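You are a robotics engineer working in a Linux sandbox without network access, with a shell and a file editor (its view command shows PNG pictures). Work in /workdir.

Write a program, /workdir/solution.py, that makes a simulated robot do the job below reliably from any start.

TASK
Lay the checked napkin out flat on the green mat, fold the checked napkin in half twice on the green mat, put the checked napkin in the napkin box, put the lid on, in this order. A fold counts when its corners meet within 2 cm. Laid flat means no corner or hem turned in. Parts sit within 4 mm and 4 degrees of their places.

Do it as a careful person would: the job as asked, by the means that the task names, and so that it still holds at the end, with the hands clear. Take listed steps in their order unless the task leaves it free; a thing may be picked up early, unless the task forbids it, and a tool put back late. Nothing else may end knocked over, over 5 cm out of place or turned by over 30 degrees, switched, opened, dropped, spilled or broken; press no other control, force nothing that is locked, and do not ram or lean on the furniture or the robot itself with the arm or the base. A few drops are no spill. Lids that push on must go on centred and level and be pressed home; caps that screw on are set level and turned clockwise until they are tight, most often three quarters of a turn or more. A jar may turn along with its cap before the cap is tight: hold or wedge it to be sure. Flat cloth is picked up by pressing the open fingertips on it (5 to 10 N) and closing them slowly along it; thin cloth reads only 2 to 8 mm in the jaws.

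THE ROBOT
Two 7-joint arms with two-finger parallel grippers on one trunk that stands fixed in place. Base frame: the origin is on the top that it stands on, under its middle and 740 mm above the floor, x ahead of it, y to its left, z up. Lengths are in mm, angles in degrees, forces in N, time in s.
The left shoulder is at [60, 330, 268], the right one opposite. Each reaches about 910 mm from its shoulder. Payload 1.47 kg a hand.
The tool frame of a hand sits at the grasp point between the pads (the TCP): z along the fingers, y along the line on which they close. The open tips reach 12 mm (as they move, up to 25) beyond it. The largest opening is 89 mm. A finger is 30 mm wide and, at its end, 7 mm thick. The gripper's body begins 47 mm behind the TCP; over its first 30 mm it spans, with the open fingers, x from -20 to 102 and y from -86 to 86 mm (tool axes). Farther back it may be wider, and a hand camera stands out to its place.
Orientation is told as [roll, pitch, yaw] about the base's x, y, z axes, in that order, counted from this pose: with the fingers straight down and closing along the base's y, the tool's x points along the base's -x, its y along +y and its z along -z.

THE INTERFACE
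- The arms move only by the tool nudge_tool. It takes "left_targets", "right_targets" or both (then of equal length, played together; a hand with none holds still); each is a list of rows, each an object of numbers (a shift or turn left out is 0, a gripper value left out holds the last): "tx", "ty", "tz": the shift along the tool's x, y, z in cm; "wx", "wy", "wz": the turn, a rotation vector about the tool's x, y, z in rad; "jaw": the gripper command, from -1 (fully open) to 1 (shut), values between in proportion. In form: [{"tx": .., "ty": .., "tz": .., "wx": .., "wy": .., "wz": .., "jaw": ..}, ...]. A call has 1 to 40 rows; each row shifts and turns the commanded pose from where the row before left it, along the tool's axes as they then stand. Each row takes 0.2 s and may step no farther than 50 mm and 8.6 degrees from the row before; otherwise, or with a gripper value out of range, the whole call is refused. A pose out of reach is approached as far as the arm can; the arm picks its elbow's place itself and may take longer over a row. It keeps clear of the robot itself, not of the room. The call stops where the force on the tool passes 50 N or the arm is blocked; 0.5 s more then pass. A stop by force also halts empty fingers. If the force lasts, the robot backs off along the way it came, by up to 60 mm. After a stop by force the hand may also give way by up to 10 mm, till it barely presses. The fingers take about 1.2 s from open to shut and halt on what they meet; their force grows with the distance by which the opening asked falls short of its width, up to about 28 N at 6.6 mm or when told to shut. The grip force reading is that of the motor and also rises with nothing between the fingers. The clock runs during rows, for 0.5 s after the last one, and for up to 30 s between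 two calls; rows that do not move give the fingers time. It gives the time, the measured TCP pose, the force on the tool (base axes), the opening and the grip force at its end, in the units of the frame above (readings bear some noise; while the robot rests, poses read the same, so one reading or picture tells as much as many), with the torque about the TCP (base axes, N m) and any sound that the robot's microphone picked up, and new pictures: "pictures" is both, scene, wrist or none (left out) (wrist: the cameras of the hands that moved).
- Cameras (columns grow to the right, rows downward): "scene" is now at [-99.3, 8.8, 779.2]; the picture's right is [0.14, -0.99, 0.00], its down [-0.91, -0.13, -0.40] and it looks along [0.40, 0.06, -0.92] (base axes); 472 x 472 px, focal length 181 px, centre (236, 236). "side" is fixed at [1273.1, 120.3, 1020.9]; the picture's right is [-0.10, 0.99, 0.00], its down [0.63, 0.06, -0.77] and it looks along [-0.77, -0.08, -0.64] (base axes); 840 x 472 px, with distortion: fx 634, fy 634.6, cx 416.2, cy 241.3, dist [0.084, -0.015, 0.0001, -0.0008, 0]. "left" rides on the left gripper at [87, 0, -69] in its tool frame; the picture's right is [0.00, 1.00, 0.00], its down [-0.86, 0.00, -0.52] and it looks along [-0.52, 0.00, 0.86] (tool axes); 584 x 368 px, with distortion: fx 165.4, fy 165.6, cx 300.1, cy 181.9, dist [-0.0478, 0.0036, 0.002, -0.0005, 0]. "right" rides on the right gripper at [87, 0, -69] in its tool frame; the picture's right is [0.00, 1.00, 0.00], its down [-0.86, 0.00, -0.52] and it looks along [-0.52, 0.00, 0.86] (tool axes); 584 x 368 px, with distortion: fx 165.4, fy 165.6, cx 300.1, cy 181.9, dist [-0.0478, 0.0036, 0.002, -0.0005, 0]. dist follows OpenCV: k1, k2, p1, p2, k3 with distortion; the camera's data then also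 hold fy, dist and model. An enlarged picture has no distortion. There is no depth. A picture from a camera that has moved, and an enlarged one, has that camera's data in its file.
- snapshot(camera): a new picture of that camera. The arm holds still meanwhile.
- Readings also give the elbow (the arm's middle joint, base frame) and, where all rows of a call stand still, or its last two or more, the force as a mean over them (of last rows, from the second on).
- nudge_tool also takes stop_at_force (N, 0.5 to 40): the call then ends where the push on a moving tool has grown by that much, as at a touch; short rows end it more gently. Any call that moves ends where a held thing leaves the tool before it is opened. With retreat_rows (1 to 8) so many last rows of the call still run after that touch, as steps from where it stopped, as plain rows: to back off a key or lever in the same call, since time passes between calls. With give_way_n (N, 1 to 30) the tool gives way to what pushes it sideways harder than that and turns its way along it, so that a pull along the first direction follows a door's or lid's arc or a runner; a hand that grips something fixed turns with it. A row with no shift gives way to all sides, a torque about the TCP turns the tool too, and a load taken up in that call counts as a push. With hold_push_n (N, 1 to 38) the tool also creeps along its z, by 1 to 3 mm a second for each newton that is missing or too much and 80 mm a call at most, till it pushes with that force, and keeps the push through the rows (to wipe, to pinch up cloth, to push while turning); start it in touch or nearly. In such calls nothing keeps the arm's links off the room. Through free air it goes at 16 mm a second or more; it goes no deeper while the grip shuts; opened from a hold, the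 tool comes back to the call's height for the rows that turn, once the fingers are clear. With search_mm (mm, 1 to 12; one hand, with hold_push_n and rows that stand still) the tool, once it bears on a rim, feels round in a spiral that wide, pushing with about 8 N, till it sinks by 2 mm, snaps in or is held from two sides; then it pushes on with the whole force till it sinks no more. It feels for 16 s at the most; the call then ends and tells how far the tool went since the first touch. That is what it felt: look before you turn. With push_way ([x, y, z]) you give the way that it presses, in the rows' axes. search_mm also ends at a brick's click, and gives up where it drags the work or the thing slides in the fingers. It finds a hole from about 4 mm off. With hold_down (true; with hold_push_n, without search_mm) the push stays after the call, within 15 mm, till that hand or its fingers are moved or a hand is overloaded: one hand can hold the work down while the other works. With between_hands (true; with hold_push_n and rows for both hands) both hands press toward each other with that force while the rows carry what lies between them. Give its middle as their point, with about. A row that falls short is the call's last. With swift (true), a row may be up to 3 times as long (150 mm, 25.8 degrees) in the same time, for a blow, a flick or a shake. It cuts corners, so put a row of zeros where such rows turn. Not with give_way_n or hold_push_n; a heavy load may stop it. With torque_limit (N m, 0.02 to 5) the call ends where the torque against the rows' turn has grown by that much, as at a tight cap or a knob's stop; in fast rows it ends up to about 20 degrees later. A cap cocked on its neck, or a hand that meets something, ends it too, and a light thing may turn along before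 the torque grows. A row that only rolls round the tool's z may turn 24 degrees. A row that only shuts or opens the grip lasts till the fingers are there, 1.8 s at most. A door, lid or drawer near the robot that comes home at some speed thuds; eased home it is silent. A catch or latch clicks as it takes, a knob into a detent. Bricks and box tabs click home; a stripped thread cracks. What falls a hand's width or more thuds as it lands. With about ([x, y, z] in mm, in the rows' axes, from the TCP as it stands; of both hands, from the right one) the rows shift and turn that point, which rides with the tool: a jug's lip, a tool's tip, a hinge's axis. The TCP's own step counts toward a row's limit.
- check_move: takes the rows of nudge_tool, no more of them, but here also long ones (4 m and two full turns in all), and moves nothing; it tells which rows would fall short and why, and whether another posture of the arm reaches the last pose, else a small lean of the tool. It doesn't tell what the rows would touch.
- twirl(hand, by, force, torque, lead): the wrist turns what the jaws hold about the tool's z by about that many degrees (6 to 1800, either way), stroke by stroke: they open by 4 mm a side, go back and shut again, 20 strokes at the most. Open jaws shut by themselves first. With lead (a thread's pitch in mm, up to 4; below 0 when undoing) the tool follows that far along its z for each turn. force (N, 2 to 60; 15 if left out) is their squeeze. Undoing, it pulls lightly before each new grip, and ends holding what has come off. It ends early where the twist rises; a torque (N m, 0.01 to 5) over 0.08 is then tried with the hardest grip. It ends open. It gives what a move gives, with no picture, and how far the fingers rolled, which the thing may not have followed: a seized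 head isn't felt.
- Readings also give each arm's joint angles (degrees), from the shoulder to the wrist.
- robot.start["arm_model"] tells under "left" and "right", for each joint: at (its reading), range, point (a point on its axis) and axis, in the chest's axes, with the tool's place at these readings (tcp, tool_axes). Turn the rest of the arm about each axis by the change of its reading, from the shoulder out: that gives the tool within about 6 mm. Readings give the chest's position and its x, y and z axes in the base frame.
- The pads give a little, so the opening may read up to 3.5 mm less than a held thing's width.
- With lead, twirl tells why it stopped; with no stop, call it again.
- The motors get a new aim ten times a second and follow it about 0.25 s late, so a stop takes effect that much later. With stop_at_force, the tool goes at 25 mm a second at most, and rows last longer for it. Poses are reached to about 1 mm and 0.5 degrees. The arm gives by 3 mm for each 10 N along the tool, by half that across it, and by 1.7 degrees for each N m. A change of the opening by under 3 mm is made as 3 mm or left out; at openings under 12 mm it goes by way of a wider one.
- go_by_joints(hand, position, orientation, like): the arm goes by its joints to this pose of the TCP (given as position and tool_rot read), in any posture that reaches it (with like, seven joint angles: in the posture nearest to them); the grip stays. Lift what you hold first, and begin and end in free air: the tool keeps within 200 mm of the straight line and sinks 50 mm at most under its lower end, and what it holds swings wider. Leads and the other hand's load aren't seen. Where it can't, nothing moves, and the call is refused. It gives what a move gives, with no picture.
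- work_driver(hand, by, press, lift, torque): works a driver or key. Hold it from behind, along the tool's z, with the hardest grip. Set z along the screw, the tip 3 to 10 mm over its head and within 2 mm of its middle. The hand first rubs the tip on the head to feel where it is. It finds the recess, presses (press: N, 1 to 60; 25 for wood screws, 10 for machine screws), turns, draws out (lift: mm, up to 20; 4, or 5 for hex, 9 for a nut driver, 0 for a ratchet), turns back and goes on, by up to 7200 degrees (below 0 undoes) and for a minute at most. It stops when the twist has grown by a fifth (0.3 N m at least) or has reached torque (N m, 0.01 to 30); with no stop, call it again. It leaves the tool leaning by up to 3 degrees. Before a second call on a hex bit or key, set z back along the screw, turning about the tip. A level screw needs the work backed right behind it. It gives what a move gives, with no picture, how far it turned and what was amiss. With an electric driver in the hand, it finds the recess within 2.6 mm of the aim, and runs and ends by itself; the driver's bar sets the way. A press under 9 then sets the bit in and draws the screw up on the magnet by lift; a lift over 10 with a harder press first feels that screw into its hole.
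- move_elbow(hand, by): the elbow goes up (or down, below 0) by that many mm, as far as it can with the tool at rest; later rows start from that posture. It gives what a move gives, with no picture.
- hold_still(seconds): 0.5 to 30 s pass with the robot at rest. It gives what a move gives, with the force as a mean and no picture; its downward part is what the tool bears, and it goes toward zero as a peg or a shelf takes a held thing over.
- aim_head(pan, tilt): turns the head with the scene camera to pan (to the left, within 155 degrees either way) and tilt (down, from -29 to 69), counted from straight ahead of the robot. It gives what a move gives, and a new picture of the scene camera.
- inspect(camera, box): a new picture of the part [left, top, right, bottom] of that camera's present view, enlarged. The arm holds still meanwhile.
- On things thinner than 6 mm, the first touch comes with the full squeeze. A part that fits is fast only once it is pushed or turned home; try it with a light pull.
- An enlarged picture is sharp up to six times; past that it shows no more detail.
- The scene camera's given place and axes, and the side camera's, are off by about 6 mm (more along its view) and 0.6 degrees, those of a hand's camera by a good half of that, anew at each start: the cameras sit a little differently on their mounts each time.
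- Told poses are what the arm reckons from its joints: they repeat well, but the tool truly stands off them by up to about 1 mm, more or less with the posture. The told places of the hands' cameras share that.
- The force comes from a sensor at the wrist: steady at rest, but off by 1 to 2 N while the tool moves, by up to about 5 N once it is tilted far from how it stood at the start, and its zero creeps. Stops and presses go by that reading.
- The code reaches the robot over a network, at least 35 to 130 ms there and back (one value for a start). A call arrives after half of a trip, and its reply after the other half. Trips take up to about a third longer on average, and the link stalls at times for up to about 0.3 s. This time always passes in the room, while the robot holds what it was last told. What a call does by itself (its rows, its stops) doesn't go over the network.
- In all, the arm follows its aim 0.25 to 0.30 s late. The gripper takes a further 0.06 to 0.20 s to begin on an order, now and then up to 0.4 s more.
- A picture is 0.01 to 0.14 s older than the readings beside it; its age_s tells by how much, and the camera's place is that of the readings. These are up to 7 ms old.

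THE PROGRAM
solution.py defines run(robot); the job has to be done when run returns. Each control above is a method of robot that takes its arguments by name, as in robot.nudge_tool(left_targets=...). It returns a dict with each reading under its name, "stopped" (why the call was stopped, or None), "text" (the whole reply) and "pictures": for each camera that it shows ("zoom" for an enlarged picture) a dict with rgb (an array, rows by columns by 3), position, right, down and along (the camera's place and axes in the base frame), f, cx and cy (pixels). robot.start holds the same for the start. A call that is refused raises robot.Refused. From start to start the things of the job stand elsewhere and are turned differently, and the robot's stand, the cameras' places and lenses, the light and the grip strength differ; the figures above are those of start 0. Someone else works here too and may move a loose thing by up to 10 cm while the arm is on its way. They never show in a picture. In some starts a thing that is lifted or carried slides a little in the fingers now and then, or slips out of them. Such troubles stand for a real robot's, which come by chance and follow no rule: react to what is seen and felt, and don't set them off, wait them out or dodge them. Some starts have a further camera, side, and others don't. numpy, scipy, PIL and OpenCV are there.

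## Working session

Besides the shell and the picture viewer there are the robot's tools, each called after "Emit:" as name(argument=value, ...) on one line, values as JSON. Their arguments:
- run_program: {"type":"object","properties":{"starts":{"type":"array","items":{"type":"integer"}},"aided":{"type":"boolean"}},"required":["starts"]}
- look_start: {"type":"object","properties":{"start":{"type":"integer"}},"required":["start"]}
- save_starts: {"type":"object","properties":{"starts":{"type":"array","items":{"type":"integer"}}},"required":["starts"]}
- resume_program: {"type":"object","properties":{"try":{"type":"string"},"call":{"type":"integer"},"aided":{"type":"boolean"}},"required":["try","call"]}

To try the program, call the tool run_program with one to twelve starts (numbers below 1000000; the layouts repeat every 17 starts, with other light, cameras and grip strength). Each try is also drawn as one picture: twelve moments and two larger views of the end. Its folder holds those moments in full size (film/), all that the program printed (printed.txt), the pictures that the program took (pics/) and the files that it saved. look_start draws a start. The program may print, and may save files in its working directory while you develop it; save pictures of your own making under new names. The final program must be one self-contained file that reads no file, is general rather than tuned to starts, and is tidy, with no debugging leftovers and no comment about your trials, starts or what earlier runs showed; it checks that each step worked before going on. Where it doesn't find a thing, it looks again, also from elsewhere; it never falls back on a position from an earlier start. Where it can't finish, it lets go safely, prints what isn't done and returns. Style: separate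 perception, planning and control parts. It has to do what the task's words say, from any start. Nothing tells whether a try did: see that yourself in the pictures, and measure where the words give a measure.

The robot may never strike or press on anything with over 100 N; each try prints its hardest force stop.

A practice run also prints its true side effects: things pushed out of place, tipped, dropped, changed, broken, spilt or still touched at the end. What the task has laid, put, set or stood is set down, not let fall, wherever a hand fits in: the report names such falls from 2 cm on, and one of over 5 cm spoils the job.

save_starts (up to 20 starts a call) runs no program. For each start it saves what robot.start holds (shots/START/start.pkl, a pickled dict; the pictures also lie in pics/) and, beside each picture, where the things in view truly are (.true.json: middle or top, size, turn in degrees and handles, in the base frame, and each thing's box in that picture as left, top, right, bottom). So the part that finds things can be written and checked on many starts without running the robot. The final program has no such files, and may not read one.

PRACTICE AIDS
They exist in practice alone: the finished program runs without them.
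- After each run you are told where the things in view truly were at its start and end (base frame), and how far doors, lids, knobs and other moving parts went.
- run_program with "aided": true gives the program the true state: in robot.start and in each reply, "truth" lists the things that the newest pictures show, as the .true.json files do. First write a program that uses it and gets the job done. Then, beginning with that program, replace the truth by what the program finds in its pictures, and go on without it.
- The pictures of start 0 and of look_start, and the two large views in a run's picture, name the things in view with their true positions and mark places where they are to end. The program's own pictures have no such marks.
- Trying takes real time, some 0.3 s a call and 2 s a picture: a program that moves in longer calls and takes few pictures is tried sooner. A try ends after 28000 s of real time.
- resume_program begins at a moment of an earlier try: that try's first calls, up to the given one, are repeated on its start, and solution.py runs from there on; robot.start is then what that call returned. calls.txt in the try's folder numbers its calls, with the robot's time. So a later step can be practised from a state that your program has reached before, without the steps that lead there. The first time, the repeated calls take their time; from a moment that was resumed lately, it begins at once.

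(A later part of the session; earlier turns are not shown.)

```bash
cd /workdir; cat src/d_control.py
```

```text
# ======================================================================================
# Control
# ======================================================================================

WIDE_OPEN = 89.
PINCH_OPENINGS = {'hem': 26., 'loose': 32., 'tip': 30., 'heap': 44., 'middle': 30.}
COMPLIANCE = np.array([0.15, 0.15, 0.3])    # how far the arm gives for each newton


class Arms:
    """Moves the hands along stances and keeps track of their commanded poses."""

    def __init__(self, robot):
        self.robot = robot
        self.readings = dict(robot.start)
        self.aim = {hand: self.measured(hand) for hand in HANDS}

    def call(self, control, **arguments):
        try:
            reply = getattr(self.robot, control)(**arguments)
        except self.robot.Refused as refusal:
            raise Setback(f'{control} was refused: {refusal}')
        self.readings.update(reply)
        return reply

    def measured(self, hand):
        turn = Rotation.from_euler('xyz', self.readings[f'{hand}_tool_rot'], degrees=True)
        axis = turn.apply(UP)
        lean = unit(np.cross(UP, axis)) * np.degrees(np.arccos(np.clip(axis[2], -1, 1)))
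        yaw = (Rotation.from_rotvec(lean, degrees=True).inv() * turn).as_rotvec(degrees=True)[2]
        position = self.readings[f'{hand}_position']
        wound = self.readings[f'{hand}_joint angles'][6] * (1 if hand == 'left' else -1)
        expected = easy_yaw(hand, position) + wound
        return pose_at(position, position[2], expected + wrap(yaw - expected), lean)

    def opening(self, hand):
        return self.readings[f'{hand}_opening']

    def push(self, hand):
        return self.readings[f'{hand}_force'][2]

    def holds(self, hand):
        return self.opening(hand) > 0.5

    def squeezes(self, hand):
        return self.readings[f'{hand}_gripper_force'] > 10

    def stance(self, hands, xy=(0., 0.), z=0.):
        return {hand: shifted(self.aim[hand], xy, z) for hand in hands}

    def rows(self, stances, openings, step, turn):
        """The stances, each with its opening, and as many between them as keep the steps and turns small."""
        rows, last = [], self.aim
        for stance, jaws in zip(stances, openings):
            change = {hand: pose - last[hand] for hand, pose in stance.items()}
            count = int(max(max(length(c[:3]) / step, length(c[3:]) / turn) for c in change.values())) + 1
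            rows += [({hand: last[hand] + change[hand] * (k + 1) / count for hand in stance}, jaws)
                     for k in range(count)]
            last = stance
        return rows

    def targets(self, rows):
        """The rows as the robot takes them."""
        targets, last = {f'{hand}_targets': [] for hand in rows[0][0]}, self.aim
        for stance, jaws in rows:
            for hand, pose in stance.items():
                axes = tool_axes(last[hand])
                shift = axes.T @ (pose - last[hand])[:3] / 10
                turn = Rotation.from_matrix(axes.T @ tool_axes(pose)).as_rotvec()
                row = dict(zip(('tx', 'ty', 'tz', 'wx', 'wy', 'wz'), map(float, [*shift, *turn])))
                if jaws is not None:
                    row['jaw'] = float(np.clip(1 - 2 * jaws / WIDE_OPEN, -1, 1))
                targets[f'{hand}_targets'].append(row)
            last = stance
        return targets

    def reaches(self, stances):
        """Whether the robot finds the stances within reach from where the hands are."""
        rows = self.rows(stances, [None] * len(stances), step=400, turn=90)
        return 'fall short' not in self.call('check_move', **self.targets(rows))['text']

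    def move(self, stances, opening=None, step=40., may_stop=False, guarded=True, **options):
        """Moves through the stances; `opening` is one for all of them or a list. Tells whether it was stopped."""
        rows = self.rows(stances, opening if isinstance(opening, list) else [opening] * len(stances), step, 8.4)
        if guarded and min(pair_slack({**self.aim, **stance}) for stance, _ in rows) < min(pair_slack(self.aim), 0) - 12:
            raise Setback('the hands would come too close to each other')
        for first in range(0, len(rows), 40):
            stopped = self.send(rows[first:first + 40], options)
            if stopped and not may_stop:
                raise Setback(stopped)
            if stopped:
                return True
        return False

    def send(self, rows, options):
        stopped = self.call('nudge_tool', **self.targets(rows), **options)['stopped']
        for hand, aim in rows[-1][0].items():
            pose = self.measured(hand)
            pose[:3] -= COMPLIANCE * self.readings[f'{hand}_force']
            error = pose - aim
            if 'hold_push_n' not in options and (length(error[:3]) > 15 or length(error[3:]) > 6):
                stopped = stopped or f'the {hand} hand fell short of its aim'
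            self.aim[hand] = aim + error * (1 if stopped else np.array([1, 1, 1, 0.3, 0.3, 0.3]))
        return stopped

    def wait(self, hands, rows=1, opening=None, **options):
        self.move([self.stance(hands)] * rows, opening, **options)

    def travel(self, goal, opening=WIDE_OPEN):
        """Takes empty hands through free air; a hand with no goal goes out of the way."""
        goal = {**REST, **goal}
        stances = plan_travel(self.aim, goal)
        self.move(stances, [None] + [opening] * (len(stances) - 1), step=49)

    def press(self, hands, force):
        for _ in range(4):
            self.wait(hands, 2, hold_push_n=force)
            if all(self.push(hand) > 0.5 * force for hand in hands):
                return

    def pinch(self, stance, kind):
        """Presses the open fingers onto the cloth and shuts them; this takes the top layer alone."""
        opening = PINCH_OPENINGS[kind]
        for height in (18, 7) if kind == 'heap' else ():
            self.move([lifted(stance, 60), lifted(stance, height)], opening, step=20)
            self.wait(stance, opening=0)
            self.move([self.stance(stance, z=14)], may_stop=True)
            if all(map(self.holds, stance)):
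                return
        for wider in (0, 8, 16):
            self.move([lifted(stance, 14), lifted(stance, 2.5)], opening + wider)
            self.press(stance, 5 + wider / 5)
            self.wait(stance, opening=0, hold_push_n=5 + wider / 5)
            self.move([self.stance(stance, z=14)], may_stop=True)
            stance = {hand: pose for hand, pose in stance.items() if not self.holds(hand)}
            if not stance:
                return
        raise Setback('the fingers are empty')

    def straddle(self, stance, opening, height):
        """Shuts the fingers on a ridge from both sides, just above the cloth around it; this takes all layers."""
        self.move([lifted(stance, 40), lifted(stance, height)], opening, step=20)
        for wider in (None, 18, 26):
            if wider:
                self.wait(stance, 3, wider)
            self.wait(stance, opening=0, may_stop=True)
            DEV.note('INFO straddle', [self.opening(hand) for hand in stance])
            if all(self.opening(hand) < 6 for hand in stance):
                break
        self.move([self.stance(stance, z=14)], may_stop=True)
        if not all(map(self.holds, stance)):
            raise Setback('the fingers are empty')

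    def scoop(self, grasp):
        """Pins the cloth with the inner fingers while the outer ones push its edge up; this takes all layers."""
        openings = [float(opening) for opening in np.repeat(np.arange(grasp.hold.depth + 10, 11, -5), 2)] + [0.] * 5
        stances = [grasp.pinning(max(opening, 4)) for opening in openings]
        self.move([lifted(stances[0], 40), lifted(stances[0], 6)], openings[0], step=25)
        self.press(grasp.yaws, 5)
        sink = {hand: self.aim[hand][2] - pose[2] for hand, pose in stances[0].items()}
        self.move([{hand: shifted(pose, z=sink[hand]) for hand, pose in stance.items()} for stance in stances], openings)
        self.move([self.stance(grasp.yaws, z=16)], may_stop=True)
        DEV.note('INFO scoop', sink, [self.opening(hand) for hand in grasp.yaws])
        if not all(map(self.holds, grasp.yaws)):
            raise Setback('the fingers are empty')

    def stretch(self, widest):
        """Parts the hands until the cloth between them is taut, and tells how far apart they may be."""
        apart = self.aim['left'][:2] - self.aim['right'][:2]
        half = unit(apart) * max(widest - length(apart), 0) / 2
        self.move([{'left': shifted(self.aim['left'], half), 'right': shifted(self.aim['right'], -half)}],
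                  step=3.5, may_stop=True, stop_at_force=2.5)
        if not all(map(self.holds, HANDS)):
            raise Setback('the cloth has slipped from the fingers')
        return length(self.aim['left'][:2] - self.aim['right'][:2]) - 6

    def smooth_out(self, hands, stroke):
        """Opens the fingers while they press, which undoes their pinch, and draws the cloth along."""
        self.press(hands, 3)
        self.move([self.stance(hands)] * 3 + [self.stance(hands, stroke), self.stance(hands, stroke, 30)],
                  [12, 19, 26, None, None], step=8)

    def let_fall_outward(self, hands, inward):
        """Opens the hands by their outer fingers alone, so that the held edge falls outward, and rises."""
        openings = [12., 20., 28., 28.]
        self.move([self.stance(hands, -inward * o / 2) for o in openings] + [self.stance(hands, -14 * inward, 32)],
                  openings + [None], step=15)


class Eyes:
    """Takes pictures, and keeps what it has learnt about the mounts of the hands' cameras."""

    def __init__(self, arms):
        self.arms = arms
        self.mounts = {camera: np.zeros(6) for camera in (*HANDS, 'scene')}

    def snapshot(self, camera):
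        return View(self.arms.call('snapshot', camera=camera)['pictures'][camera], self.mounts[camera])

    def close_up(self, camera, points, view=None):
        """An enlarged view that shows the points, as far as the camera's present view has them."""
        view = view or self.snapshot(camera)
        pixels = view.project(points)
        pixels = pixels[np.isfinite(pixels).all(1)]
        size = view.picture['rgb'].shape[1::-1]
        low = np.clip(pixels.min(0, initial=1e4), 0, size)
        high = np.clip(pixels.max(0, initial=-1e4), 0, size)
        if min(high - low) < 12:
            return view
        reply = self.arms.call('inspect', camera=camera, box=[int(v) for v in (*low, *high)])
        return View(reply['pictures']['zoom'], self.mounts[camera])

    def turn_head(self, pan, tilt):
        return View(self.arms.call('aim_head', pan=pan, tilt=tilt)['pictures']['scene'])
```

```bash
cd /workdir; cat dev/x40.py; cat dev/x39.py; cat dev/hook.py
```

```text
def variant():
    L=open('/workdir/dev/variants.txt').read().split(); open('/workdir/dev/variants.txt','w').write(' '.join(L[1:])); DEV.note('INFO variant',L[0]); return L[0]
def corners_now(): return np.array(DEV.truth['checked napkin']['own_corners'],float)
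class LeanGrasp(Grasp):
    lean=0.
    def stance(self,middle,height,turn=0.,gap=None):
        S=Grasp.stance(self,middle,height,turn,gap); hand=list(self.yaws)[1]
        d=turned(unit(self.hold.places[1]-self.hold.places[0]),turn); a=np.radians(self.lean); p=S[hand]
        S[hand]=pose_at(p[:2]+TIP*np.sin(a)*d,p[2]+15*np.sin(a)-TIP*(1-np.cos(a)),p[3],self.lean*left_of(d))
        return S
def fold2(job,cloth,toward,V):
    a=job.arms; kind=V[0]; C0=corners_now()
    if kind=='lean':
        lean,s,inset=map(float,V[1:4])
        lay=job.approach(second_folds(cloth,toward,job.mat,job.blocks))
        DEV.corners(job,lay,'before')
        M=list(lay.grasp.yaws)[0]; d=unit(lay.hold.places[0]-lay.hold.places[1])
        spot=shifted(lay.grasp.start[M],-28*d,finger_reach(89)-TIP)
        a.travel({M:raised(spot)},89); a.move([{M:shifted(spot,z=20)},{M:shifted(spot,z=5)}],step=25)
        a.press([M],3); a.move([a.stance([M],s*d)],step=4); a.wait([M],1); a.move([a.stance([M],z=20)])
        cloth=job.survey(); C=corners_now(); DEV.note('INFO slid',np.round((C-C0)[:,:2]@d).tolist())
        lay=job.approach(second_folds(cloth,toward,job.mat,job.blocks))
        d=unit(lay.hold.places[0]-lay.hold.places[1])
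        edge=cloth.run_to_edge(lay.hold.places[1]+np.arange(-20,21,4)[:,None]*left_of(d),-d)
        DEV.note('INFO edge',edge)
        hold=replace(lay.hold,places=[lay.hold.places[0],lay.hold.places[1]+(inset-edge)*d])
        g=LeanGrasp(hold,lay.grasp.yaws); g.lean=lean; lay=replace(lay,grasp=g)
        DEV.corners(job,lay,'before')
        a.pinch(g.start,'middle')
        DEV.note('INFO openings',[a.opening(h) for h in g.yaws])
        DEV.corners(job,lay,'pinched')
    if kind=='regrip':
        tent,opening,down=map(float,V[1:4])
        lay=job.approach(second_folds(cloth,toward,job.mat,job.blocks)); g=lay.grasp
        DEV.corners(job,lay,'before')
        a.pinch(g.start,'middle'); a.move([lifted(g.start,tent)],step=10)
        DEV.corners(job,lay,'tent')
        P=list(g.yaws)[1]
        a.wait([P],3,opening); DEV.corners(job,lay,'tent')
        a.move([{P:shifted(g.start[P],z=tent-down)}],step=8); a.wait([P],opening=0,may_stop=True)
        a.move([lifted(g.start,tent+5)],step=10)
        DEV.note('INFO openings',[a.opening(h) for h in g.yaws])
        DEV.corners(job,lay,'pinched')
    if kind=='pressed':
        tent,opening,force=map(float,V[1:4])
        lay=job.approach(second_folds(cloth,toward,job.mat,job.blocks)); g=lay.grasp; M,P=g.yaws
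        DEV.corners(job,lay,'before')
        a.pinch({M:g.start[M]},'middle'); a.move([{M:shifted(g.start[M],z=tent)}],step=10)
        r=finger_reach(opening)-TIP
        a.move([{P:shifted(g.start[P],z=r+30)},{P:shifted(g.start[P],z=r+2.5)}],opening,step=20)
        a.press([P],force)
        DEV.corners(job,lay,'tent')
        a.wait([P],opening=0,hold_push_n=force,may_stop=True)
        a.move([a.stance([P],z=14)],0,may_stop=True)
        a.move([lifted(g.start,50)],0,step=12)
        DEV.note('INFO openings',[a.opening(h) for h in g.yaws])
        DEV.corners(job,lay,'pinched')
    if kind=='explore':
        lay=job.approach(second_folds(cloth,toward,job.mat,job.blocks)); g=lay.grasp; M,P=g.yaws
        d=unit(lay.hold.places[0]-lay.hold.places[1]); out=float(V[1])
        DEV.corners(job,lay,'before')
        a.pinch({M:shifted(g.start[M],out*d)},'middle'); DEV.note('INFO opening',a.opening(M))
        for step in V[2:]:
            tow,h,pitch=map(float,step.split('/'))
            m=shifted(g.start[M],(out+tow)*d,h); m=pose_at(m[:2]+TIP*np.sin(np.radians(pitch))*d,m[2],m[3],pitch*left_of(d))
            a.move([{M:m,P:shifted(g.start[P],(tow-75)*d,15)}],step=10); a.wait([P],1,89)
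            z=a.call('inspect',camera=P,box=[150,130,450,330]); cv2.imwrite(f'peek_{DEV.n+DEV.base:04d}_{step.replace("/","-")}_l.png',z['pictures']['zoom']['rgb'][:,:,::-1])
            C=corners_now()[DEV.order]; o=g.middle+tow*d; c=lay.hold.inward
            DEV.note('REL',step,np.round(np.c_[(C[:,:2]-o)@c,(C[:,:2]-o)@left_of(c),C[:,2]]).astype(int).tolist())
        return
    if kind=='tow':
        tent,tow,tips,opening=map(float,V[1:5])
        lay=job.approach(second_folds(cloth,toward,job.mat,job.blocks)); g=lay.grasp; M,P=g.yaws
        d=unit(lay.hold.places[0]-lay.hold.places[1])
        DEV.corners(job,lay,'before')
        a.pinch({M:g.start[M]},'middle')
        a.move([{M:shifted(g.start[M],z=tent),P:shifted(g.start[P],z=tips)}],step=12); a.wait([P],1,opening)
        a.move([a.stance(HANDS,tow*d)],step=8)
        g=Grasp(replace(g.hold,places=[p+tow*d for p in g.hold.places]),g.yaws); lay=replace(lay,grasp=g)
        DEV.corners(job,lay,'tent')
        for wider in (None,18,26):
            if wider: a.wait([P],3,wider)
            a.wait([P],opening=0,may_stop=True); DEV.note('INFO straddle',a.opening(P))
            if a.opening(P)<6: break
        a.move([lifted(g.start,50)],step=12)
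        DEV.note('INFO openings',[a.opening(h) for h in g.yaws])
        DEV.corners(job,lay,'pinched')
    if kind=='feed':
        tent,tow,tips,opening,more,sink=map(float,V[1:7])
        lay=job.approach(second_folds(cloth,toward,job.mat,job.blocks),30); g=lay.grasp; M,P=g.yaws
        d=unit(lay.hold.places[0]-lay.hold.places[1])
        DEV.corners(job,lay,'before')
        a.pinch({M:g.start[M]},'middle'); a.wait([P],1,opening)
        up={M:shifted(g.start[M],z=tent),P:shifted(g.start[P],z=tips)}
        a.move([up],step=20)
        a.move([a.stance(HANDS,tow*d)],step=8)
        z=a.call('inspect',camera=P,box=[200,130,400,270]); cv2.imwrite(f'peek_{DEV.n+DEV.base:04d}_ridge_l.png',z['pictures']['zoom']['rgb'][:,:,::-1])
        ops=[opening-8,opening-16,14.,14.,0.,0.,0.]; n=len(ops)
        st=[{M:shifted(a.aim[M],more*(k+1)/n*d),P:shifted(a.aim[P],more*(k+1)/n*d,-sink*(k+1)/n)} for k in range(n)]
        rows=a.rows(st,ops,40,8); T=a.targets(rows)
        for r in T[M+'_targets']: r.pop('jaw')
        a.call('nudge_tool',**T); a.aim.update(st[-1])
        g=Grasp(replace(g.hold,places=[p+(tow+more)*d for p in g.hold.places]),g.yaws); lay=replace(lay,grasp=g)
        for wider in (18,26):
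            DEV.note('INFO straddle',a.opening(P))
            if a.opening(P)<6: break
            a.wait([P],3,wider); a.wait([P],opening=0,may_stop=True)
        a.move([lifted(g.start,50)],step=12)
        DEV.note('INFO openings',[a.opening(h) for h in g.yaws])
        DEV.corners(job,lay,'pinched')
    if kind=='deep':
        first,low,tent,tow,tips,opening,out=map(float,V[1:8])
        lay=job.approach(second_folds(cloth,toward,job.mat,job.blocks),30); g=lay.grasp; M,P=g.yaws
        d=unit(lay.hold.places[0]-lay.hold.places[1])
        def shot(h,tag):
            z=a.call('inspect',camera=h,box=[200,130,400,270]); cv2.imwrite(f'peek_{DEV.n+DEV.base:04d}_{tag}_l.png',z['pictures']['zoom']['rgb'][:,:,::-1])
        DEV.corners(job,lay,'before')
        a.pinch({M:g.start[M]},'middle')
        a.move([{M:shifted(g.start[M],z=first)}],step=15); a.wait([M],3,34)
        a.move([{M:shifted(g.start[M],out*d,low)}],step=10); shot(M,'Mopen')
        a.wait([M],opening=0,may_stop=True); DEV.note('INFO M',a.opening(M))
        a.wait([P],1,opening)
        a.move([{M:shifted(g.start[M],out*d,tent),P:shifted(g.start[P],z=tips)}],step=20)
        a.move([a.stance(HANDS,tow*d)],step=8); shot(P,'ridge')
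        g=Grasp(replace(g.hold,places=[g.hold.places[0]+(tow+out)*d,g.hold.places[1]+tow*d]),g.yaws); lay=replace(lay,grasp=g)
        C=corners_now()[DEV.order]; o=g.middle; c=lay.hold.inward
        DEV.note('REL towed',np.round(np.c_[(C[:,:2]-o)@c,(C[:,:2]-o)@left_of(c),C[:,2]]).astype(int).tolist())
        for wider in (None,18,26):
            if wider: a.wait([P],3,wider)
            a.wait([P],opening=0,may_stop=True); DEV.note('INFO straddle',a.opening(P))
            if a.opening(P)<6: break
        a.move([lifted(g.start,50)],step=12)
        DEV.note('INFO openings',[a.opening(h) for h in g.yaws])
        DEV.corners(job,lay,'pinched')
    if kind=='spread':
        deep,tow1,o1,o2,tow2,tips=map(float,V[1:7]); opening=40; tent=35 if deep else 45
        lay=job.approach(second_folds(cloth,toward,job.mat,job.blocks),30); g=lay.grasp; M,P=g.yaws
        d=unit(lay.hold.places[0]-lay.hold.places[1])
        def shot(h,tag,tow):
            z=a.call('inspect',camera=h,box=[200,130,400,270]); cv2.imwrite(f'peek_{DEV.n+DEV.base:04d}_{tag}_l.png',z['pictures']['zoom']['rgb'][:,:,::-1])
            C=corners_now()[DEV.order]; o=g.middle+tow*d; c=lay.hold.inward
            DEV.note('REL',tag,np.round(np.c_[(C[:,:2]-o)@c,(C[:,:2]-o)@left_of(c),C[:,2]]).astype(int).tolist())
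        DEV.corners(job,lay,'before')
        a.pinch({M:g.start[M]},'middle')
        if deep:
            a.move([{M:shifted(g.start[M],z=45)}],step=15); a.wait([M],3,34)
            a.move([{M:shifted(g.start[M],z=20)}],step=10); a.wait([M],opening=0,may_stop=True)
        a.wait([P],1,o1)
        a.move([{M:shifted(g.start[M],z=tent),P:shifted(g.start[P],z=tips)}],step=20)
        a.move([a.stance(HANDS,tow1*d)],step=8); shot(P,'ridge',tow1)
        a.move([{P:shifted(g.start[P],tow1*d,finger_reach(o1)-TIP+2.5)}],step=10); a.press([P],3)
        a.wait([P],3,o2,hold_push_n=3)
        a.move([{P:shifted(g.start[P],tow1*d,tips)}],step=10); a.wait([P],2,opening)
        if tow2: a.move([a.stance(HANDS,tow2*d)],step=8)
        tow=tow1+tow2; shot(P,'ridge',tow)
        g=Grasp(replace(g.hold,places=[p+tow*d for p in g.hold.places]),g.yaws); lay=replace(lay,grasp=g)
        for wider in (None,18,26):
            if wider: a.wait([P],3,wider)
            a.wait([P],opening=0,may_stop=True); DEV.note('INFO straddle',a.opening(P))
            if a.opening(P)<6: break
        a.move([lifted(g.start,50)],step=12)
        DEV.note('INFO openings',[a.opening(h) for h in g.yaws])
        DEV.corners(job,lay,'pinched')
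    if kind=='strip':
        lean,s,inset,where=map(float,V[1:5])
        lay=job.approach(second_folds(cloth,toward,job.mat,job.blocks))
        DEV.corners(job,lay,'before')
        M=list(lay.grasp.yaws)[0]; d=unit(lay.hold.places[0]-lay.hold.places[1])
        spot=shifted(lay.grasp.start[M],(17-where)*d)
        a.travel({M:raised(spot)},30); a.pinch({M:spot},'middle')
        a.move([{M:shifted(spot,z=7)},{M:shifted(spot,s*d,7)},{M:shifted(spot,s*d,2.5)}],step=6)
        a.press([M],3); a.move([a.stance([M])]*3+[a.stance([M],z=30)],[12,21,30,None],step=15)
        cloth=job.survey(); C=corners_now(); DEV.note('INFO slid',np.round((C-C0)[DEV.order,:2]@d).tolist())
        lay=job.approach(second_folds(cloth,toward,job.mat,job.blocks))
        d=unit(lay.hold.places[0]-lay.hold.places[1])
        edge=cloth.run_to_edge(lay.hold.places[1]+np.arange(-20,21,4)[:,None]*left_of(d),-d)
        DEV.note('INFO edge',edge)
        hold=replace(lay.hold,places=[lay.hold.places[0],lay.hold.places[1]+(inset-edge)*d])
        g=LeanGrasp(hold,lay.grasp.yaws); g.lean=lean; lay=replace(lay,grasp=g); P=list(g.yaws)[1]
        DEV.corners(job,lay,'before')
        a.move([lifted(g.start,14),lifted(g.start,2.5)],30); a.press(g.yaws,5)
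        z=a.call('inspect',camera=P,box=[230,150,370,240]); cv2.imwrite(f'peek_{DEV.n+DEV.base:04d}_down_l.png',z['pictures']['zoom']['rgb'][:,:,::-1])
        a.wait(g.yaws,opening=0,hold_push_n=5); a.move([a.stance(g.yaws,z=14)],may_stop=True)
        DEV.note('INFO openings',[a.opening(h) for h in g.yaws])
        DEV.corners(job,lay,'pinched')
    cloth=job.hang_and_lay(lay)
    DEV.corners(job,lay,'end'); DEV.stage(job,'folded twice',lay.course); is_folded(cloth,2)
    return cloth,lay.course
def nudge(job,cloth,course,side,to,back):
    a=job.arms; Q=cloth_corners(cloth)
    def rep(tag):
        C=corners_now()[DEV.order]; D=np.linalg.norm(C[:,None]-C,axis=-1)
        DEV.note('REL',tag,np.round(np.c_[(C[:,:2]-o)@-course,(C[:,:2]-o)@side,C[:,2]]).astype(int).tolist(),'spread',D.max())
    o=max(Q,key=lambda q:q@(course+side)); rep('start')
    pts=cloth.outline[(cloth.outline-o)@side>-45]; far=((pts-o)@-course).max()
    DEV.note('INFO far',far)
    hand='left' if side[1]>0 else 'right'; other=[h for h in HANDS if h!=hand][0]
    def at(h,run,z,opening):
        xy=o-run*course-24*side
        yaw=min(yaws_closing_along(h,xy,course),key=lambda y:abs(wrap(y+180-heading(side if h==hand else -side))))
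        return pose_at(xy,finger_reach(opening)+z,yaw)
    a.travel({hand:raised(at(hand,far+16,0,0))},0)
    a.move([{hand:at(hand,far+16,20,0)},{hand:at(hand,far+16,2.5,0)}],step=25); a.press([hand],2)
    a.move([a.stance([hand],(far+16-7-to)*course)],step=3); 
    z=a.call('inspect',camera=hand,box=[170,110,430,290]); cv2.imwrite(f'peek_{DEV.n+DEV.base:04d}_nudge_l.png',z['pictures']['zoom']['rgb'][:,:,::-1]); rep('pushed')
    a.move([a.stance([hand],-8*course),a.stance([hand],-10*course,30)],step=8)
    cloth=job.survey(); rep('after'); is_folded(cloth,2)
    return cloth
SRC={428.4:'039_start8'}
def experiment(robot):
    V=variant().split(','); job=Job(robot); DEV.restore(job,V[0])
    cloth=job.survey()
    toward=job.extra; cloth,course=fold2(job,cloth,toward,V[1:])
    if V[-1].startswith('n'): nudge(job,cloth,course,normal_toward(course,-toward),float(V[-1][1:]),False)

X0={0:363.1,1:400.4,2:426.8,3:380.6,4:336.1,5:350.9,6:435.9,7:359.4,8:428.4,9:363.8,10:436.8,11:372.8,12:387.8,13:348.1,14:373.3,15:345.5,16:359.8}
MAXCLOCK=330
_if=is_folded
def spread(n):
    C=np.array(DEV.truth['checked napkin']['own_corners'],float); D=np.linalg.norm(C[:,None]-C,axis=-1); return np.sort(D[np.triu_indices(4,1)])[1 if n==1 else 5]
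def is_folded(cloth,times):
    DEV.note('INFO is_folded',_if(cloth,times)); return spread(times)<45
def relay(job,cloth,toward):
    Q=cloth_corners(cloth); k=int(np.argmax([(Q[k]+Q[k-3])@toward for k in range(4)])); a,b=Q[k],Q[k-3]
    h=edge_hold(a,b,Q.mean(0),BITE); m=np.mean(h.places,0); u=unit(b-a); h=replace(h,places=[m-u*60.6,m+u*60.6])
    lay=job.approach(plan_fold([h],job.mat,job.blocks,(0,180)),BITE+10)
    DEV.corners(job,lay,'before'); job.arms.scoop(lay.grasp); DEV.corners(job,lay,'pinched')
    cloth=job.hang_and_lay(lay); DEV.corners(job,lay,'end'); DEV.stage(job,'relaid',lay.course); _if(cloth,2)
    return cloth,lay.course
def plan_kite(cloth,toward_crease,box):
    Q=cloth_corners(cloth); C=np.array(DEV.truth['checked napkin']['own_corners'],float)[:,:2].mean(0)
    M=max(Q,key=lambda q:length(q-C)); d=unit(Q.mean(0)-M)
    hold=Hold('hem',[M+40*d],d,40.)
    profile=[(-125,215),(-122,182),(-95,160),(-40,115),(20,62),(62,24),(76,13)]
    options=[]
    for grasp,k in itertools.product(grasps_for(hold),range(4)):
        course=way(box.yaw+45+90*k); turn=wrap(heading(-course)-heading(d))
        lay=Lay(grasp,turn,course,box.centre,profile); options.append((abs(turn)-min(slack(lay.stances()),40),lay))
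    return feasible(options,Lay.stances)
def experiment(robot):
    global plan_packing
    S=min(X0,key=lambda s:abs(X0[s]-robot.start['left_position'][0]))
    job=Job(robot); job.clear_mat()
    try: cloth=job.lay_flat()
    except GiveUp:
        cloth=job.survey()
        if cloth.share<0.88: return
    DEV.stage(job,'flat')
    cloth,toward=job.fold_once(cloth); cloth,toward=job.fold_again(cloth,toward)
    if S in (1,2,5,8,10,13,16):
        cloth,toward=relay(job,cloth,toward)
        if spread(2)>45: return
    if S%2: plan_packing=plan_kite
    DEV.note('INFO packing','kite' if S%2 else 'middle')
    job.pack(cloth,toward)


# ---- development hook (not in the final program) ----
import time as _time, pickle as _pickle, glob as _glob, traceback as _tb, os as _os
np.set_printoptions(precision=1, suppress=True, linewidth=220)
class _Dev:
    def __init__(s): s.f=open('log.txt','a',buffering=1); s.n=0; s.k=0; s.t0=_time.time(); s.truth={}; s.clock=0; s.base=0
    def note(s,*a): print('  NOTE',*[round(float(x),1) if isinstance(x,(float,np.floating)) else x for x in a],file=s.f)
    def show(s,cloth,marks=None,text=''):
        t=cloth.top; im=np.ascontiguousarray(np.clip(t.rgb,0,255).astype(np.uint8)[::-1,::-1,::-1]); H,W=im.shape[:2]
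        px=lambda p:(int(round(W-1-(p[1]-t.low[1])/t.step)),int(round(H-1-(p[0]-t.low[0])/t.step)))
        if marks is None: s.k+=1; s.cloth=cloth
        for c in cloth.corners:
            if c.quality>0.15: cv2.putText(im,'%d'%(c.quality*100),px(c.place-c.inward*24+[-6,14]),0,0.6,(0,0,255) if c.quality>0.4 else (255,0,0),2)
        for p in (marks if marks is not None else []): cv2.drawMarker(im,px(p),(0,0,0),cv2.MARKER_CROSS,16,2)
        for p in s.truth.get('checked napkin',{}).get('own_corners',[]): cv2.circle(im,px(p),3,(255,255,0),1)
        cv2.putText(im,f'call {s.n+s.base} '+text,(4,H-8),0,0.6,(255,255,255),2)
        cv2.imwrite(f'top_{s.k:02d}.png',im)
        if text: s.note('plan',text)
    def plan(s,lay):
        s.show(s.cloth,lay.hold.places,f"{lay.hold.kind} w{lay.hold.width:.0f} {''.join(h[0] for h in lay.grasp.yaws)} t{lay.turn:.0f} c{heading(lay.course):.0f} {lay.profile[0][0]:.0f}")
    def save(s,view,tag): cv2.imwrite(f'peek_{s.n+s.base:04d}_{tag}.png',view.picture['rgb'][:,:,::-1])
    def stage(s,job,name,extra=None):
        if s.clock>MAXCLOCK and name=='unfold': raise GiveUp('dev time cap')
        st={k:v for k,v in job.__dict__.items() if k not in('arms','eyes')}; st['extra']=extra
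        st['history']=[(l.hold.__dict__,l.grasp.yaws,l.turn,l.course,l.origin,l.profile) for l in job.history]
        st['blocks']={k:dict(v.__dict__) for k,v in job.blocks.items()}; st['homes']={k:dict(v.__dict__) for k,v in job.homes.items()}; st['mat']=dict(job.mat.__dict__)
        _pickle.dump((s.clock,st,job.eyes.mounts,job.arms.aim),open(f'state_{s.n+s.base:04d}.pkl','wb')); s.note('STAGE',name,'call',s.n+s.base)
    def restore(s,job,folder):
        clock=job.arms.readings['clock']; best=None
        for f in sorted(_glob.glob(f'/workdir/runs/{folder}/state_*.pkl')):
            d=_pickle.load(open(f,'rb'))
            if d[0]<=clock+0.3: best=d; s.base=int(f[-8:-4])
        c,st,mounts,aim=best; job.__dict__.update(st); job.eyes.mounts=mounts
        job.blocks={k:Block(**v) for k,v in st['blocks'].items()}; job.homes={k:Block(**v) for k,v in st.get('homes',{}).items()}; job.mat=Mat(**st['mat'])
        job.history=[Lay(Grasp(Hold(**{k:v for k,v in a.items() if k in Hold.__dataclass_fields__}),y),*r) for a,y,*r in st.get('history',[])]
        s.note('restored',c,clock)
    def peek(s,arms,tag,on=True,box=(210,130,390,270)):
        if PEEK and on:
            for h in HANDS:
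                d=arms.call('inspect',camera=h,box=list(box)); cv2.imwrite(f'peek_{s.n+s.base:04d}_{tag}_{h[0]}.png',d['pictures']['zoom']['rgb'][:,:,::-1])
    def corners(s,job,lay,tag):
        hands=list(lay.grasp.yaws)
        if PEEK and tag not in('before','end'):
            for h in (hands if tag=='pinched' else hands[-1:]):
                d=job.arms.call('inspect',camera=h,box=[110,50,490,310]); cv2.imwrite(f'peek_{s.n+s.base:04d}_{tag}_{h[0]}.png',d['pictures']['zoom']['rgb'][:,:,::-1])
        if 'checked napkin' not in s.truth: return
        C=np.array(s.truth['checked napkin']['own_corners'],float)
        o,c=(lay.grasp.middle,lay.hold.inward) if tag in('before','pinched','tent') else (lay.origin,-lay.course)
        if tag=='before':
            u=(C[:,:2]-o)@c; v=(C[:,:2]-o)@left_of(c); s.order=np.lexsort((v,u>u.mean())) if len(hands)==2 else np.arange(4)
        C=C[s.order]; s.note('REL',tag,np.round(np.c_[(C[:,:2]-o)@c,(C[:,:2]-o)@left_of(c),C[:,2]]).astype(int).tolist())
        if tag=='end':
            D=np.linalg.norm(C[:,None]-C,axis=-1); s.note('RESULT',np.round(np.sort(D[np.triu_indices(4,1)])).astype(int).tolist(),'top',s.truth['checked napkin']['top_z'])
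    def wrap(s,robot):
        dev=s
        class Proxy:
            start=robot.start; Refused=robot.Refused
            def __getattr__(p,name):
                def f(**k):
                    d=getattr(robot,name)(**k); dev.n+=1; dev.clock=d.get('clock',dev.clock)
                    opts={a:b for a,b in k.items() if 'targets' not in a}; rows=len(k.get('left_targets') or k.get('right_targets') or [])
                    hs=[h for h in HANDS if h+'_targets' in k and name!='check_move']
                    print(f"[{dev.n+dev.base} {_time.time()-dev.t0:.0f}s c{dev.clock}] {name[:5]} {rows or ''} {opts or ''}",*[f"{h[0]}:{np.array(d[h+'_position'])} {np.array(d[h+'_tool_rot'])} F{d[h+'_force']} M{d[h+'_moment']} o{d[h+'_opening']} g{d[h+'_gripper_force']:.0f} j{[round(x) for x in d[h+'_joint angles'][2::2]]}" for h in hs],file=dev.f)
                    for l in d['text'].split('\n'):
                        if not l.startswith(('left_','right_','clock','chest','head ')) and 'times; it has' not in l and 'joints allow' not in l and l!='taken' and 'stops so far' not in l: print('    !',l,file=dev.f)
                    for t in d.get('truth') or []:
                        if 'centre' in t and d.get('pictures') and 'shirt' not in t['name']:
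                            old=dev.truth.get(t['name']); dev.truth[t['name']]=t
                            if 'own_corners' in t:
                                if old is None or old['own_corners']!=t['own_corners']:
                                    C=np.array(t['own_corners']); D=np.linalg.norm(C[:,None]-C,axis=-1)
                                    print('  TRUE napkin',C.astype(int).tolist(),'open',t['lies_open'],'top',t['top_z'],'d',np.round(D[[0,1,2,3,0,1],[1,2,3,0,2,3]]).astype(int).tolist(),file=dev.f)
                            elif old is None or (old['centre'],old['yaw'])!=(t['centre'],t['yaw']): print('  TRUE',t['name'],t['centre'],t['yaw'],'tilt',t.get('tilt'),t.get('foot_top_z'),file=dev.f)
                    return d
                return f
        return Proxy()
DEV=_Dev(); PEEK=True; MAXCLOCK=430
_run=run
def run(robot):
    try: (experiment if 'experiment' in globals() else _run)(DEV.wrap(robot))
    except Exception: DEV.note('EXCEPTION',_tb.format_exc()); print(_tb.format_exc()[-600:])
```

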